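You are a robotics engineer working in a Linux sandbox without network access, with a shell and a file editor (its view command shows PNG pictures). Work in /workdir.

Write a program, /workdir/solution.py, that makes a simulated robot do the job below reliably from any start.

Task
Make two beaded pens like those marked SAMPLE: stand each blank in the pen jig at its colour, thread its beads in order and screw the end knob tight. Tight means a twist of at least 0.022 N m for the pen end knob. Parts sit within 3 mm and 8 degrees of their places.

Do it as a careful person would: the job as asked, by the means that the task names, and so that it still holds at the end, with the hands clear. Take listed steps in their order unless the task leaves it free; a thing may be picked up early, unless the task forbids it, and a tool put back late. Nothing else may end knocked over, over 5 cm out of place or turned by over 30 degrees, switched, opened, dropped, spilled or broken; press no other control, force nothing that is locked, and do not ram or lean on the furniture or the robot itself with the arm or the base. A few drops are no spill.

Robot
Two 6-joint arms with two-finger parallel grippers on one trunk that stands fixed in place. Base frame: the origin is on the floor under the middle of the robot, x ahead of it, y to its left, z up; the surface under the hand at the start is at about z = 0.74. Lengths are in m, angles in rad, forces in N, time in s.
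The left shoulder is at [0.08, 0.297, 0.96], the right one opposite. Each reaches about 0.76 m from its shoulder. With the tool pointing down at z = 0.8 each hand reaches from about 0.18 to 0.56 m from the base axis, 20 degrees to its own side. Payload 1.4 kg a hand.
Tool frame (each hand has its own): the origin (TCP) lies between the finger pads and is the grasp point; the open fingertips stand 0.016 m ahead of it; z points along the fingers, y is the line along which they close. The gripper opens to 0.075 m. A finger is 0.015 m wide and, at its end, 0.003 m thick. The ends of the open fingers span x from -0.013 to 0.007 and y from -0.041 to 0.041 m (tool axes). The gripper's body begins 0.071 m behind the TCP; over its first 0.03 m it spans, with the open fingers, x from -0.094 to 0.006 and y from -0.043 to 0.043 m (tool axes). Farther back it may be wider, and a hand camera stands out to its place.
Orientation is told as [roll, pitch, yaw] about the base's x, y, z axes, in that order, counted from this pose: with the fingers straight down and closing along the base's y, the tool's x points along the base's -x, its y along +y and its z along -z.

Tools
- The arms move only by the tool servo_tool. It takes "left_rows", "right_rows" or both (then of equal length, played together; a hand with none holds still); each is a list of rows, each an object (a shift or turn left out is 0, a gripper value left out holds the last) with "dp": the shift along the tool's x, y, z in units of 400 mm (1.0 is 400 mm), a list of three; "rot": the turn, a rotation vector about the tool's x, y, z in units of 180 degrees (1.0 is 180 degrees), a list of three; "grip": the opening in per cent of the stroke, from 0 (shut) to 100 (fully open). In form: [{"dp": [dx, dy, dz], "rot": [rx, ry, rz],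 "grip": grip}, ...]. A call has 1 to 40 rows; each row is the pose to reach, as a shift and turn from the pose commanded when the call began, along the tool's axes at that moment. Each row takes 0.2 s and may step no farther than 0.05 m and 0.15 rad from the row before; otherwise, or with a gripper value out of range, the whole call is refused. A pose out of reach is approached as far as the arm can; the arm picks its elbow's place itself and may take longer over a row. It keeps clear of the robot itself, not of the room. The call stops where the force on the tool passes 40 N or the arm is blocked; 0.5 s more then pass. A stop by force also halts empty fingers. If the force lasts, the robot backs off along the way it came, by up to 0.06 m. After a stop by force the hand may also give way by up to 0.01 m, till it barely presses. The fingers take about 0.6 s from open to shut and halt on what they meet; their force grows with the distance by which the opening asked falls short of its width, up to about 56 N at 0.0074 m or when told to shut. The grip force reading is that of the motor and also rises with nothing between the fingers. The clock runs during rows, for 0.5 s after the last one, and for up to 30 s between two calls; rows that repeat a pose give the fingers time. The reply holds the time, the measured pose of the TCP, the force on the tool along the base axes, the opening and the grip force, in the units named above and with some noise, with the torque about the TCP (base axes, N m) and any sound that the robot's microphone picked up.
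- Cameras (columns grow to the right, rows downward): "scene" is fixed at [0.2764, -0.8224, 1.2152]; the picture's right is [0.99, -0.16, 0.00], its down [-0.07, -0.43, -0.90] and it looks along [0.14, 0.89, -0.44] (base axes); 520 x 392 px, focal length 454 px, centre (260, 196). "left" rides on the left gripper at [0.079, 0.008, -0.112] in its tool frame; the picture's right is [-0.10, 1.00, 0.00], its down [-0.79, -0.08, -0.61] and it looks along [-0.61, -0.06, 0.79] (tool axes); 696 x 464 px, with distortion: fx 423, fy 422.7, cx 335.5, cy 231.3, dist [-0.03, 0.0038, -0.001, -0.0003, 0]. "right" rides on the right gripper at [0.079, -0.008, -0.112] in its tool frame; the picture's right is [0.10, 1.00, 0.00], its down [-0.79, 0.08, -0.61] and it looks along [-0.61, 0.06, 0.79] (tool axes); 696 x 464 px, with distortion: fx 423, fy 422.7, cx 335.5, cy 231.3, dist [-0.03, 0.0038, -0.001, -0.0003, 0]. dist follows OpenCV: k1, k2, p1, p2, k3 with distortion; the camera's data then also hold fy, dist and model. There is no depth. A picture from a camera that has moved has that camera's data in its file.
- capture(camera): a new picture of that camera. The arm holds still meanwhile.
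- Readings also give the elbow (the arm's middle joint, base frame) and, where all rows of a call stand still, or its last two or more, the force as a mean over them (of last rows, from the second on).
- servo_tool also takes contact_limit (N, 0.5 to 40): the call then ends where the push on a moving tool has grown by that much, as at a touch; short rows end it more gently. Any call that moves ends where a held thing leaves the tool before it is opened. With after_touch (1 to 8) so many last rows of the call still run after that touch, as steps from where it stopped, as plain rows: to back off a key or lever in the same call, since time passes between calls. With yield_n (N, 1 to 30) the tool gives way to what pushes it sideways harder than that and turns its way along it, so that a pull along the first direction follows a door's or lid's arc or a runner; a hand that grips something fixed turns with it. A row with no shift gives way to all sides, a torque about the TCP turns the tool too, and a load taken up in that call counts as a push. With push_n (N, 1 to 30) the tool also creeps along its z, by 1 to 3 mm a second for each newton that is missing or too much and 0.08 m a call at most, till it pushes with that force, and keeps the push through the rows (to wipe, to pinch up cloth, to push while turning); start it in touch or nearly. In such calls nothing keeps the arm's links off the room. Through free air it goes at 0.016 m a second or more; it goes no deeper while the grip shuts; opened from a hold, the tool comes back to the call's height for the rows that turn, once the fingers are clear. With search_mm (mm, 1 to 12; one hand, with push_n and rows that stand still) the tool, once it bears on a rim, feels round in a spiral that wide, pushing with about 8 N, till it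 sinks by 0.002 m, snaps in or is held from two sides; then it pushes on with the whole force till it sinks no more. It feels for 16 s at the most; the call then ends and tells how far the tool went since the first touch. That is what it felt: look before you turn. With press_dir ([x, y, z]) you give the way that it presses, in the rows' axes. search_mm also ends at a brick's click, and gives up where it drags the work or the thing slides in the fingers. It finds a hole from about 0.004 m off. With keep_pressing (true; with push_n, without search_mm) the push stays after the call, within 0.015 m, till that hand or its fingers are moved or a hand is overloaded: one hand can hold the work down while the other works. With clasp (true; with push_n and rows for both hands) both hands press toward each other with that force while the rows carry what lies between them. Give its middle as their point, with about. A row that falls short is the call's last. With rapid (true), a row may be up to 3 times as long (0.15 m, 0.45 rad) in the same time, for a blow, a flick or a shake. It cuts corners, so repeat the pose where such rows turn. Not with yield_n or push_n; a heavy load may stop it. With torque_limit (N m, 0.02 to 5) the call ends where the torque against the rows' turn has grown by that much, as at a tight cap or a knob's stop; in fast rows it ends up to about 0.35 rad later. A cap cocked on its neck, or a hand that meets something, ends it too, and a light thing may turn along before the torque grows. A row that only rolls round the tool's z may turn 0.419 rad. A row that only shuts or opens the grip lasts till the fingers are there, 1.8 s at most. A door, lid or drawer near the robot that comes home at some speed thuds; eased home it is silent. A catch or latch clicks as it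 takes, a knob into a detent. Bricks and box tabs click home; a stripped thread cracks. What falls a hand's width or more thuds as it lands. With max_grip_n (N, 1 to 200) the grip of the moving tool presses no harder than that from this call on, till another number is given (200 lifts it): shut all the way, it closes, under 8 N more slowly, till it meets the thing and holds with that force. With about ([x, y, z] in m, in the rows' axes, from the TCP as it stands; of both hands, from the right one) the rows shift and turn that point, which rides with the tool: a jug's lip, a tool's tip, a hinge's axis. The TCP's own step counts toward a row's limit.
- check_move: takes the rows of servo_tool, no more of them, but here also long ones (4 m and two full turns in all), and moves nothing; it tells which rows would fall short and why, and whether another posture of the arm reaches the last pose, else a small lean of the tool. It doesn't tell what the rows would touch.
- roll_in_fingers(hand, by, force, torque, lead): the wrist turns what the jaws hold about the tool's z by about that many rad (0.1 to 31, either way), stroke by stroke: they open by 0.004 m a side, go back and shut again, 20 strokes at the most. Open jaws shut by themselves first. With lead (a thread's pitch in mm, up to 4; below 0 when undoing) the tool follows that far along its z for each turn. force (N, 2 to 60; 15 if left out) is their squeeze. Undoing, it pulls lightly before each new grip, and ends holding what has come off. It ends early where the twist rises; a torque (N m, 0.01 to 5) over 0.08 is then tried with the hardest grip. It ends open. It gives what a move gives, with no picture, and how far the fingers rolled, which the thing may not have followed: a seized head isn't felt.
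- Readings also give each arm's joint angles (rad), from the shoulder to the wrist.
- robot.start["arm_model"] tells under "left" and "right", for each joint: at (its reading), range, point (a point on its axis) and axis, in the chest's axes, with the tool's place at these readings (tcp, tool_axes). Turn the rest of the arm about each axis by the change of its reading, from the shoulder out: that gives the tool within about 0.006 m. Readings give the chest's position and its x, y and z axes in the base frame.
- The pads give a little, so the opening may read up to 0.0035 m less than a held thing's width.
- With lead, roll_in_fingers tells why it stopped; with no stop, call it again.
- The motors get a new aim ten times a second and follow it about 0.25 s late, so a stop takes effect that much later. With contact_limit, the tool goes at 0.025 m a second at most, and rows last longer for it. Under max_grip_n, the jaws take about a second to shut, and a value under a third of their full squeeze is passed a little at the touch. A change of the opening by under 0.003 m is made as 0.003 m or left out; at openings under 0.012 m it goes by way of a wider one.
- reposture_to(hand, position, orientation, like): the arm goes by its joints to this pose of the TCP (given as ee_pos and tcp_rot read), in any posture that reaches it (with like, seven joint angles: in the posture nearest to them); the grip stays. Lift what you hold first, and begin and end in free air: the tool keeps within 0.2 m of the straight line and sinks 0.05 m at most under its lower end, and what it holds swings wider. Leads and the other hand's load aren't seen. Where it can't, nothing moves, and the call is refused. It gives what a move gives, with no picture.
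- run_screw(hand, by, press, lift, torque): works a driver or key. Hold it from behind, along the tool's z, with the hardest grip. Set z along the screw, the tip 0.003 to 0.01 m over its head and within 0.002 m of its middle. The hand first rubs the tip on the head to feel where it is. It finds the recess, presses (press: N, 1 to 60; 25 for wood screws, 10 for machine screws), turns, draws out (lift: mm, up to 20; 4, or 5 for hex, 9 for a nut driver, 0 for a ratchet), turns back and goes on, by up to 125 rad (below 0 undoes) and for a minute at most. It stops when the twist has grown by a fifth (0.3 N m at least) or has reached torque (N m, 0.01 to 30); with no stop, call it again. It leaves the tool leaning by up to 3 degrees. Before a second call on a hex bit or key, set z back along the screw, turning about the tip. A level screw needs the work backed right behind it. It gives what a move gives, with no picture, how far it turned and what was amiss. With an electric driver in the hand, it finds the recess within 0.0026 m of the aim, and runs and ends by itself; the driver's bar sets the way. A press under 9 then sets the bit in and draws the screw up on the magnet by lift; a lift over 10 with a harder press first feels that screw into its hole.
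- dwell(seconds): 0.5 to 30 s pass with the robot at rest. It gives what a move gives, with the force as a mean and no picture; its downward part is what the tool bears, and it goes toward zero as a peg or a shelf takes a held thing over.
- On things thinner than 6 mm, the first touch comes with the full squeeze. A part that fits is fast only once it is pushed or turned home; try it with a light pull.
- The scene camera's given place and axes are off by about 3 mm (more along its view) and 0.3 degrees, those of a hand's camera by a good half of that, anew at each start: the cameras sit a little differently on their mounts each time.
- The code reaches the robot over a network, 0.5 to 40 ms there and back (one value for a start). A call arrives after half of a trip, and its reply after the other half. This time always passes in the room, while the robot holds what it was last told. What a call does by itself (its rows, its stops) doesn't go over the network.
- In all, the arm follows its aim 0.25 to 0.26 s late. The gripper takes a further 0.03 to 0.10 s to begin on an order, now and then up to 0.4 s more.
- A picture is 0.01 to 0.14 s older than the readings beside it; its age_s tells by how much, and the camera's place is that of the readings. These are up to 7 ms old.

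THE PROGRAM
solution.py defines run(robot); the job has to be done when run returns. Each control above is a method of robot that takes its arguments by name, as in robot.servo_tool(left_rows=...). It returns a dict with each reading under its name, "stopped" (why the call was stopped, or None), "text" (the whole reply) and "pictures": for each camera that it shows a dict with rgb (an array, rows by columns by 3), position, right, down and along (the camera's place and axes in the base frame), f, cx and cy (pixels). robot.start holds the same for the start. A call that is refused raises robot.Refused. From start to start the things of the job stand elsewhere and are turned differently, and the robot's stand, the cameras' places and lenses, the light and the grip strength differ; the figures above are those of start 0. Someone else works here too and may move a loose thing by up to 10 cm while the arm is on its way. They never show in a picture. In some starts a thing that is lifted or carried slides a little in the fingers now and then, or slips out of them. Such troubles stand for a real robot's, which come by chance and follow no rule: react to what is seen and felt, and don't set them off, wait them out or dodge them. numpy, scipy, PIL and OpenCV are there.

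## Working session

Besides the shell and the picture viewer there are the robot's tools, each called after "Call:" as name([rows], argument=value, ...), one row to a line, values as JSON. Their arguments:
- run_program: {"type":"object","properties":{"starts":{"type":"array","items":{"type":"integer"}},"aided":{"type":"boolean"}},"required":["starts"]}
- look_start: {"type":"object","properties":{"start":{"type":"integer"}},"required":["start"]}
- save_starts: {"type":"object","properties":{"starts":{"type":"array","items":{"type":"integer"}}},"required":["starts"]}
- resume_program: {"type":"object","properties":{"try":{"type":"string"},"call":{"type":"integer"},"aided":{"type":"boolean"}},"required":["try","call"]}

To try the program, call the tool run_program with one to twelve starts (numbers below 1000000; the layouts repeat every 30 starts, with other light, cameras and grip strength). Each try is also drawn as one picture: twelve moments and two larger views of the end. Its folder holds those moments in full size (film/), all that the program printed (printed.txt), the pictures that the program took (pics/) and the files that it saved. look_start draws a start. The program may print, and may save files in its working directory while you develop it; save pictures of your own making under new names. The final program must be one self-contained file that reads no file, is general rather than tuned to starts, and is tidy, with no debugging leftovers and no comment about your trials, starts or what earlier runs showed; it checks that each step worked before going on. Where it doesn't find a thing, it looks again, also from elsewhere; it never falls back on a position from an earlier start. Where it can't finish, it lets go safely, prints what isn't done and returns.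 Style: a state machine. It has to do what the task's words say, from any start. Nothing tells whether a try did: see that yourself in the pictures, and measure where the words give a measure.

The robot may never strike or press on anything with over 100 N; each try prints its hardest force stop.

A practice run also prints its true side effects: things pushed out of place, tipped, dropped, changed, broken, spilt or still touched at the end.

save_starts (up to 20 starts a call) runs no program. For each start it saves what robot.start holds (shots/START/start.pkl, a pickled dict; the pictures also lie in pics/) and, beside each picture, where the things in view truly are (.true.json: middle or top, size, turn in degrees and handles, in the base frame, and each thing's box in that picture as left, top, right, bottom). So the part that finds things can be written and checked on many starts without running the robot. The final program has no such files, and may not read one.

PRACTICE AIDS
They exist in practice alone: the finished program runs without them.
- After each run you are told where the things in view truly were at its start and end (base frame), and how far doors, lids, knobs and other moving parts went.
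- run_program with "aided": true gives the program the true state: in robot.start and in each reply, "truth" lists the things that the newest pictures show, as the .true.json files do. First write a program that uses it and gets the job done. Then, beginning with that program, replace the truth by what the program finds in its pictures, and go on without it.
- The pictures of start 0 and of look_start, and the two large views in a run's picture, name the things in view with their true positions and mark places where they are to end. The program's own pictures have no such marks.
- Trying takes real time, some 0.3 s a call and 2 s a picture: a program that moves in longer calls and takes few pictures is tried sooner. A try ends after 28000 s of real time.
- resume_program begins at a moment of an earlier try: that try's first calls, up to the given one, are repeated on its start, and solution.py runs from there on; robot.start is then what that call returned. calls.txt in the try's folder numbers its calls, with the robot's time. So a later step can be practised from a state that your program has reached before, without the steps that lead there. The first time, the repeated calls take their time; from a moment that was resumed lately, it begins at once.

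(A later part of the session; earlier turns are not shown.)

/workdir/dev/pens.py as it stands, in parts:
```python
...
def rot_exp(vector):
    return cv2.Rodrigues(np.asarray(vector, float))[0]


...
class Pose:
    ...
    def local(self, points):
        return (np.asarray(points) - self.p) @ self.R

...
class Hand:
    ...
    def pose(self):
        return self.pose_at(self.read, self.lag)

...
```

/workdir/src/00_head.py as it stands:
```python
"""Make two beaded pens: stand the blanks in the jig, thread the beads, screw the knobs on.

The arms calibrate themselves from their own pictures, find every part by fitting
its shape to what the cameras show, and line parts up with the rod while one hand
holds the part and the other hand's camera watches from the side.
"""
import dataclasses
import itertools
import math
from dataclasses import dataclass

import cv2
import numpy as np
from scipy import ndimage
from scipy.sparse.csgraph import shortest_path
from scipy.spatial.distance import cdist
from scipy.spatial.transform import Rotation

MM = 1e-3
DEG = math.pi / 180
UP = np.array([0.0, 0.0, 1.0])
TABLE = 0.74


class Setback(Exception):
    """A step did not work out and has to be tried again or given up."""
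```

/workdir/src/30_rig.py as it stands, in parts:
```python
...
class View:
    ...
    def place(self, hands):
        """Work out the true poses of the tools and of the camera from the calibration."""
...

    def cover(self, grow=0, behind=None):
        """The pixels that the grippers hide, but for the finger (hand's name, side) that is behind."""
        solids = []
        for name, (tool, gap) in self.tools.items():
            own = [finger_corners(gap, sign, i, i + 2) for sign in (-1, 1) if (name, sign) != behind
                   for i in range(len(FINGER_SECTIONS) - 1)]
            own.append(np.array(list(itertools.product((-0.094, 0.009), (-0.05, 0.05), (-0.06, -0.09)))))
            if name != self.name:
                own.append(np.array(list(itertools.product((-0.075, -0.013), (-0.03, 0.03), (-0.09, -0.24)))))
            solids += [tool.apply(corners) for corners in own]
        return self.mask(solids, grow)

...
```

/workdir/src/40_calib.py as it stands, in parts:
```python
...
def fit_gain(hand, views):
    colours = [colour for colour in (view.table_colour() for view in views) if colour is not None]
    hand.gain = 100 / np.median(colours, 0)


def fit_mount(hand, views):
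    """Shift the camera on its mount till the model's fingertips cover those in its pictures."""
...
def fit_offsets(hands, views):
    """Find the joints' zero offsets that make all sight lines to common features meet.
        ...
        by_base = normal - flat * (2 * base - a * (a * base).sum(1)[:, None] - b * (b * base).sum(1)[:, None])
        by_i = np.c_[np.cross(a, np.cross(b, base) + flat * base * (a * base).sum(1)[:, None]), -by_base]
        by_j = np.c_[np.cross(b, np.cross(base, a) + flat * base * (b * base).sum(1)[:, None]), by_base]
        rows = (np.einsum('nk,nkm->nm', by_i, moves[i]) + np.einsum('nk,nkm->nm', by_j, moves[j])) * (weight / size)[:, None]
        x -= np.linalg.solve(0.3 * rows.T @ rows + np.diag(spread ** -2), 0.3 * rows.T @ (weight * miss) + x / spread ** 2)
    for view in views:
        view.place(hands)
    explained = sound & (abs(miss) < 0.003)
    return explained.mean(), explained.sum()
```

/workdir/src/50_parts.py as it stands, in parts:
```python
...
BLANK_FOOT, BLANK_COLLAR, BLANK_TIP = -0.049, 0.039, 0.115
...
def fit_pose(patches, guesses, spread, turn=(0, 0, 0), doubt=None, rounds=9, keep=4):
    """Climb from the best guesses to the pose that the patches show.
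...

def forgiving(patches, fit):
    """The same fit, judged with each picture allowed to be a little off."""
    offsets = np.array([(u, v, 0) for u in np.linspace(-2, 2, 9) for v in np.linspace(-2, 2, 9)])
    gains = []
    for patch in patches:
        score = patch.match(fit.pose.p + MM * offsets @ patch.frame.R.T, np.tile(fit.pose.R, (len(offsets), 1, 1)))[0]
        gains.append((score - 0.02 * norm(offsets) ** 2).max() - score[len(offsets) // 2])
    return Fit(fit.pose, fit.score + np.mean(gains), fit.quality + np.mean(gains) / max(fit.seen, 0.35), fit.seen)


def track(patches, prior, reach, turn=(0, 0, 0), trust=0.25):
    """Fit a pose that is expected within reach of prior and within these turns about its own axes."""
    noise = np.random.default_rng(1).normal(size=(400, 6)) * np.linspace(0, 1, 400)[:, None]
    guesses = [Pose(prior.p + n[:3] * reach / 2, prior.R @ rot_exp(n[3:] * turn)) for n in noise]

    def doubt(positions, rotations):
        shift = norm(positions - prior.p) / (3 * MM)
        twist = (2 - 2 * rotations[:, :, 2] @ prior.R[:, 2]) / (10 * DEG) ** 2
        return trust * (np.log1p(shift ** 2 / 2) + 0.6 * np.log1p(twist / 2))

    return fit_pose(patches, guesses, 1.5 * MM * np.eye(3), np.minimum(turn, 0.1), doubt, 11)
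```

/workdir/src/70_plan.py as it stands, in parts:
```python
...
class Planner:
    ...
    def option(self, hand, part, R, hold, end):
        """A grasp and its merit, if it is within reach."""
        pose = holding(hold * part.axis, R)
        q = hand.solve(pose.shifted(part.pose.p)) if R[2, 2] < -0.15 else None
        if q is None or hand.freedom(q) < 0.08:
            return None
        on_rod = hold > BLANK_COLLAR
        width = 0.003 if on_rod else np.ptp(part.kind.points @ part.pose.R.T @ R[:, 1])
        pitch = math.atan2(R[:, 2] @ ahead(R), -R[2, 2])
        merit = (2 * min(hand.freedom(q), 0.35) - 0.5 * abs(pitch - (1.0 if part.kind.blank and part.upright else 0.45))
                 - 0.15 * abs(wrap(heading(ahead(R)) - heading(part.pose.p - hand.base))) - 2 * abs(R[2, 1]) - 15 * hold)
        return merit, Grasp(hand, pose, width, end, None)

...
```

View /workdir/tmp/a.png

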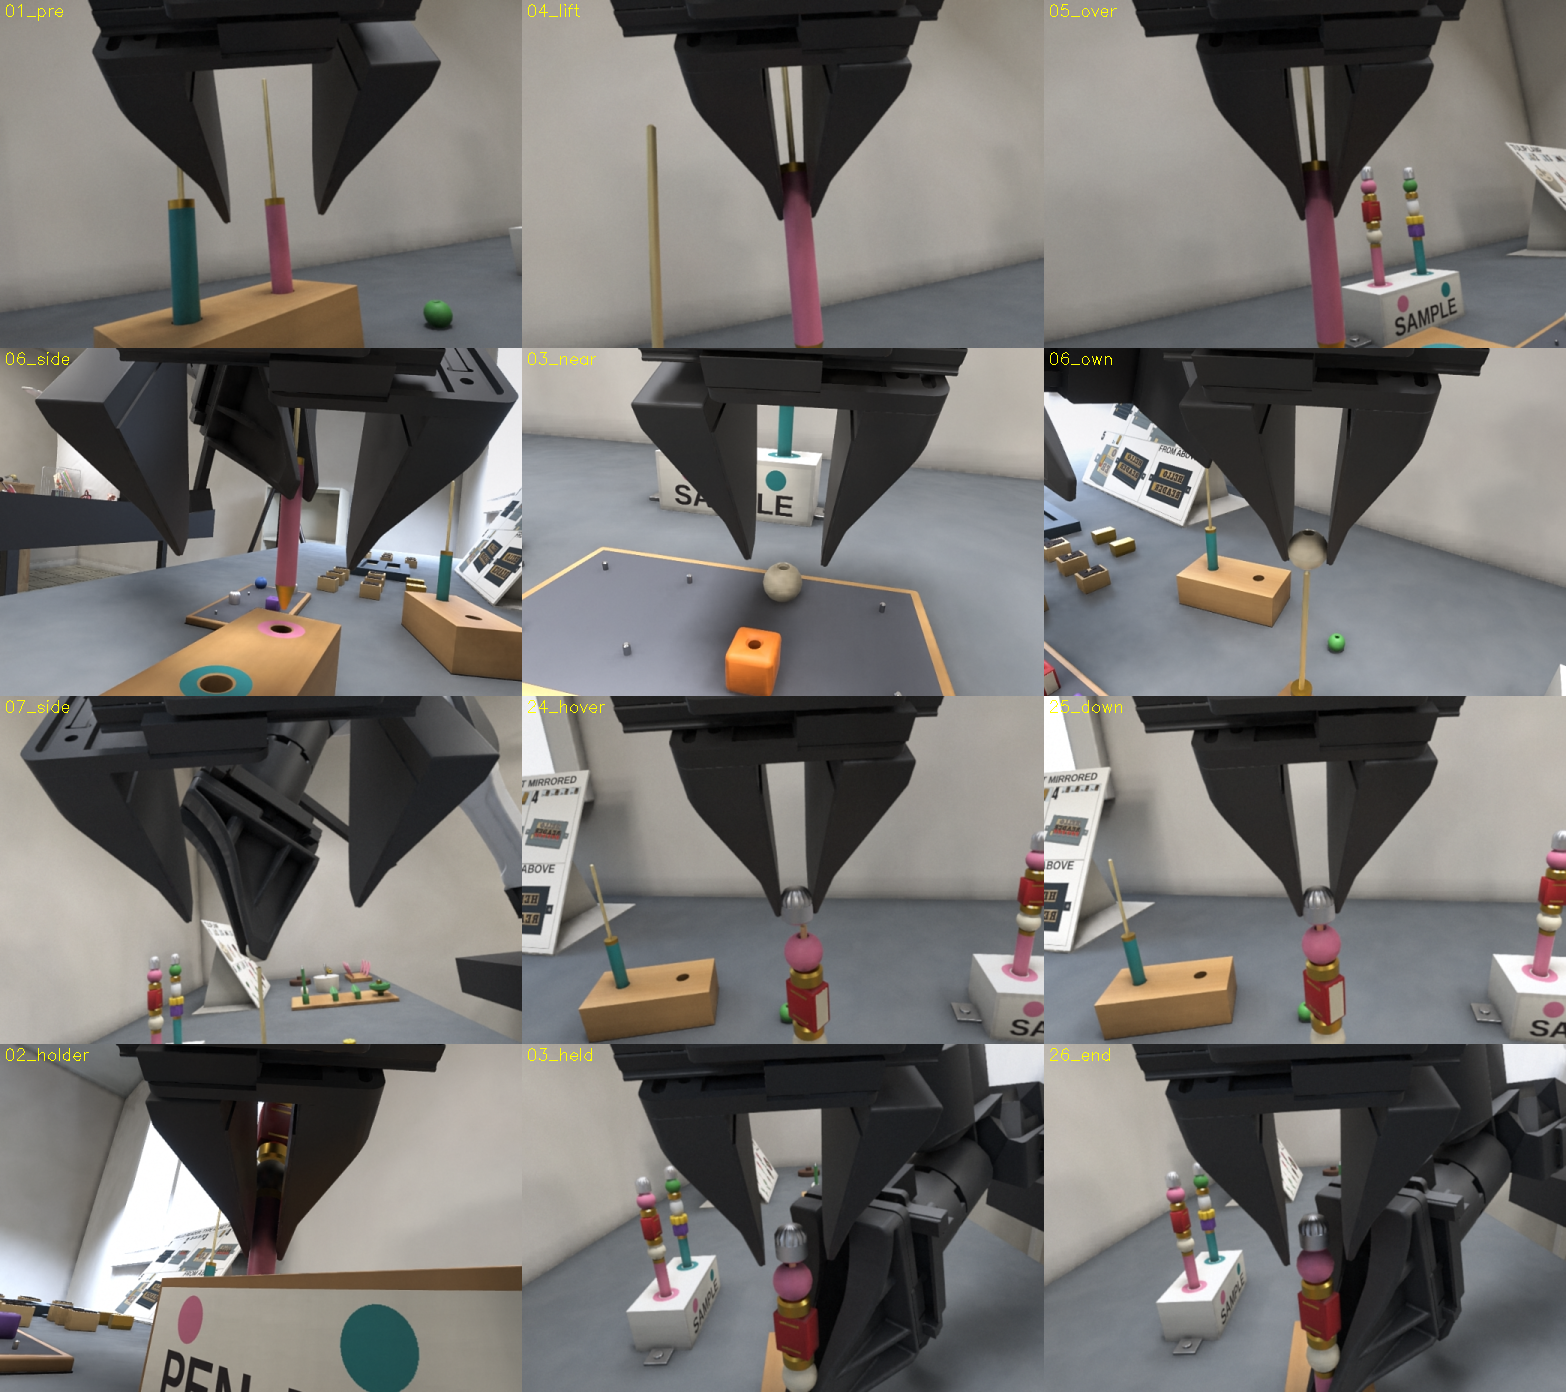

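```bash
cd /workdir && python - <<'EOF'
import re
def sub(f,a,b):
    s=open(f).read();assert s.count(a)==1,(f,a,s.count(a));open(f,'w').write(s.replace(a,b))
sub('src/00_head.py','import dataclasses\n','import collections\nimport dataclasses\nimport enum\n')
sub('src/30_rig.py','''    def cover(self, grow=0, behind=None):
        """The pixels that the grippers hide, but for the finger (hand's name, side) that is behind."""''','''    def cover(self, grow=0, but=()):
        """The pixels that the grippers hide, but for some fingers, each given as its hand's name and its side."""''')
sub('src/30_rig.py','if (name, sign) != behind','if (name, sign) not in but')
sub('src/50_parts.py','''


def forgiving''','''

def forgiving''')
sub('src/50_parts.py','''def track(patches, prior, reach, turn=(0, 0, 0), trust=0.25):
    """Fit a pose that is expected within reach of prior and within these turns about its own axes."""
    noise = np.random.default_rng(1).normal(size=(400, 6)) * np.linspace(0, 1, 400)[:, None]
    guesses = [Pose(prior.p + n[:3] * reach / 2, prior.R @ rot_exp(n[3:] * turn)) for n in noise]
''','''def track(patches, prior, reach, turn=(0, 0, 0), trust=0.25, free=np.eye(3)):
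    """Fit a pose that is expected within reach of prior, along the columns of free, and within these turns about its own axes."""
    noise = np.random.default_rng(1).normal(size=(400, 6)) * np.linspace(0, 1, 400)[:, None]
    guesses = [Pose(prior.p + free @ n[:3] * reach / 2, prior.R @ rot_exp(n[3:] * turn)) for n in noise]
''')
sub('src/50_parts.py','return fit_pose(patches, guesses, 1.5 * MM * np.eye(3), np.minimum(turn, 0.1), doubt, 11)','return fit_pose(patches, guesses, 1.5 * MM * free, np.minimum(turn, 0.1), doubt, 11)\n')
sub('src/70_plan.py','''        on_rod = hold > BLANK_COLLAR
''','''        if part.kind.blank and pose.local(BLANK_TIP * part.axis)[2] < -0.05:
            return None
        on_rod = hold > BLANK_COLLAR
''')
sub('src/40_calib.py','''    return explained.mean(), explained.sum()
''','''    return explained.mean(), explained.sum()


def calibrate(hands, views):
    for hand in hands:
        fit_mount(hand, [view for view in views if view.name == hand.name])
    share, count = fit_offsets(hands, views)
    if share < 0.4 or count < 300:
        raise Setback('the pictures do not fit together')
    for hand in hands:
        fit_gain(hand, [view for view in views if view.name == hand.name])
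    for view in views:
        view.place(hands)
''')
EOF
grep -h "^(" runs/01[01]_start*/printed.txt; cat runs/020_start0/printed.txt | cut -c1-330
```

```text
(np.float64(0.3776091081593928), np.int64(796)) 23
(np.float64(0.3132577238951897), np.int64(801)) 24
(np.float64(0.40585009140767825), np.int64(888)) 25
(np.float64(0.35731300619342543), np.int64(750)) 23
(np.float64(0.3883051621745089), np.int64(850)) 22
(np.float64(0.45219298245614037), np.int64(1031)) 23
(np.float64(0.3822246455834242), np.int64(701)) 22
(np.float64(0.3793103448275862), np.int64(616)) 24
(np.float64(0.3729227761485826), np.int64(763)) 23
(np.float64(0.41240364400840923), np.int64(1177)) 21
(np.float64(0.3506768189509306), np.int64(829)) 22
(np.float64(0.37395577395577395), np.int64(761)) 23
start yaw -84 z 908.0 F [-1.7, 0.4, -0.8] Tz 0.03 -0.05 gap 0.0258 0.0 knob ([0.499, -0.001, 0.913], 45.0) blank 31.0 ball 154.0 rel 0  []
tight lim yaw -60 z 909.6 F [3.0, -1.0, 1.2] Tz -0.02 0.0 gap 0.0136 5.1 knob ([0.499, -0.001, 0.913], 45.0) blank 31.0 ball 146.0 rel 0.0 stopped in row 15 (left hand): the torque grew by the amount asked; the commanded pose is now the measured one []
tight lim yaw 2 z 912.6 F [-3.9, 3.7, -0.9] Tz -0.04 0.06 gap 0.0136 7.8 knob ([0.499, -0.001, 0.913], 47.0) blank 31.0 ball 146.0 rel 2.0 stopped in row 5 (left hand): the torque grew by the amount asked; the commanded pose is now the measured one []
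undo yaw 20 z 915.0 F [-6.4, 5.9, -0.4] Tz -0.11 -0.02 gap 0.0134 13.4 knob ([0.5, -0.001, 0.913], 149.0) blank 31.0 ball 146.0 rel 104.0  []
undo yaw 20 z 913.7 F [3.6, -3.1, -0.4] Tz 0.02 -0.06 gap 0.0136 11.5 knob ([0.5, -0.001, 0.913], -106.0) blank 31.0 ball 146.0 rel 209.0  []
undo yaw 20 z 913.3 F [8.1, -8.5, 2.0] Tz -0.07 0.0 gap 0.0134 10.5 knob ([0.5, -0.001, 0.913], -1.0) blank 31.0 ball 146.0 rel 314.0  []
undo yaw 19 z 915.7 F [3.4, -2.6, 2.4] Tz -0.04 0.0 gap 0.0134 10.8 knob ([0.5, -0.001, 0.913], 103.0) blank 31.0 ball 146.0 rel 418.0  []
lim yaw -82 z 913.5 F [-2.5, 0.4, -0.3] Tz 0.03 -0.02 gap 0.0134 11.2 knob ([0.5, -0.001, 0.913], -3.0) blank 31.0 ball 146.0 rel 312.0  []
lim yaw -82 z 913.5 F [7.4, -3.4, 0.9] Tz 0.11 0.05 gap 0.0136 7.2 knob ([0.499, -0.001, 0.913], -110.0) blank 31.0 ball 146.0 rel 205.0  []
lim yaw -83 z 912.5 F [10.0, -5.4, 1.5] Tz 0.06 0.01 gap 0.0136 11.0 knob ([0.499, -0.001, 0.913], 145.0) blank 31.0 ball 146.0 rel 100.0  []
lim yaw -79 z 913.4 F [4.0, -1.8, 1.7] Tz -0.04 0.01 gap 0.0136 7.3 knob ([0.499, -0.001, 0.913], 46.0) blank 31.0 ball 146.0 rel 1.0 stopped in row 17 (left hand): the torque grew by the amount asked; the commanded pose is now the measured one []
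lim yaw 5 z 911.7 F [-4.2, 4.0, 0.4] Tz -0.06 0.02 gap 0.0136 5.6 knob ([0.499, -0.001, 0.913], 46.0) blank 31.0 ball 146.0 rel 1.0 stopped in row 4 (left hand): the torque grew by the amount asked; the commanded pose is now the measured one []
lim yaw 9 z 912.3 F [-3.7, 3.4, -2.5] Tz -0.07 0.0 gap 0.0136 7.5 knob ([0.499, -0.001, 0.913], 46.0) blank 31.0 ball 146.0 rel 1.0 stopped in row 4 (left hand): the torque grew by the amount asked; the commanded pose is now the measured one []
F4 yaw -81 z 913.2 F [-7.1, 3.3, -3.7] Tz 0.06 -0.05 gap 0.0136 6.6 knob ([0.499, -0.001, 0.913], 46.0) blank 31.0 ball 146.0 rel 1.0  []
F8 yaw -81 z 911.8 F [-4.5, 0.8, -1.6] Tz 0.12 -0.07 gap 0.0136 7.7 knob ([0.499, -0.001, 0.913], 46.0) blank 31.0 ball 146.0 rel 1.0  []
F12 yaw -81 z 911.4 F [-6.9, 2.5, -2.4] Tz 0.1 -0.1 gap 0.0134 14.5 knob ([0.499, -0.001, 0.913], 46.0) blank 31.0 ball 146.0 rel 1.0  []
F16 yaw -81 z 912.2 F [-11.2, 3.5, -3.9] Tz 0.17 -0.1 gap 0.0136 11.6 knob ([0.499, -0.001, 0.913], 45.0) blank 31.0 ball 146.0 rel 0.0  []
F22 yaw -81 z 912.8 F [-7.9, 2.0, -3.2] Tz 0.18 -0.11 gap 0.0132 22.5 knob ([0.499, -0.001, 0.913], 45.0) blank 31.0 ball 146.0 rel 0.0  []
F30 yaw -81 z 911.7 F [-9.8, 4.2, -4.7] Tz 0.21 -0.13 gap 0.0132 29.2 knob ([0.499, -0.001, 0.913], 44.0) blank 30.0 ball 145.0 rel 0.0  []
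F45 yaw -81 z 915.1 F [2.1, -2.8, -0.1] Tz 0.24 -0.11 gap 0.0128 40.3 knob ([0.498, -0.001, 0.913], -3.0) blank -17.0 ball 104.0 rel 0.0  []
```

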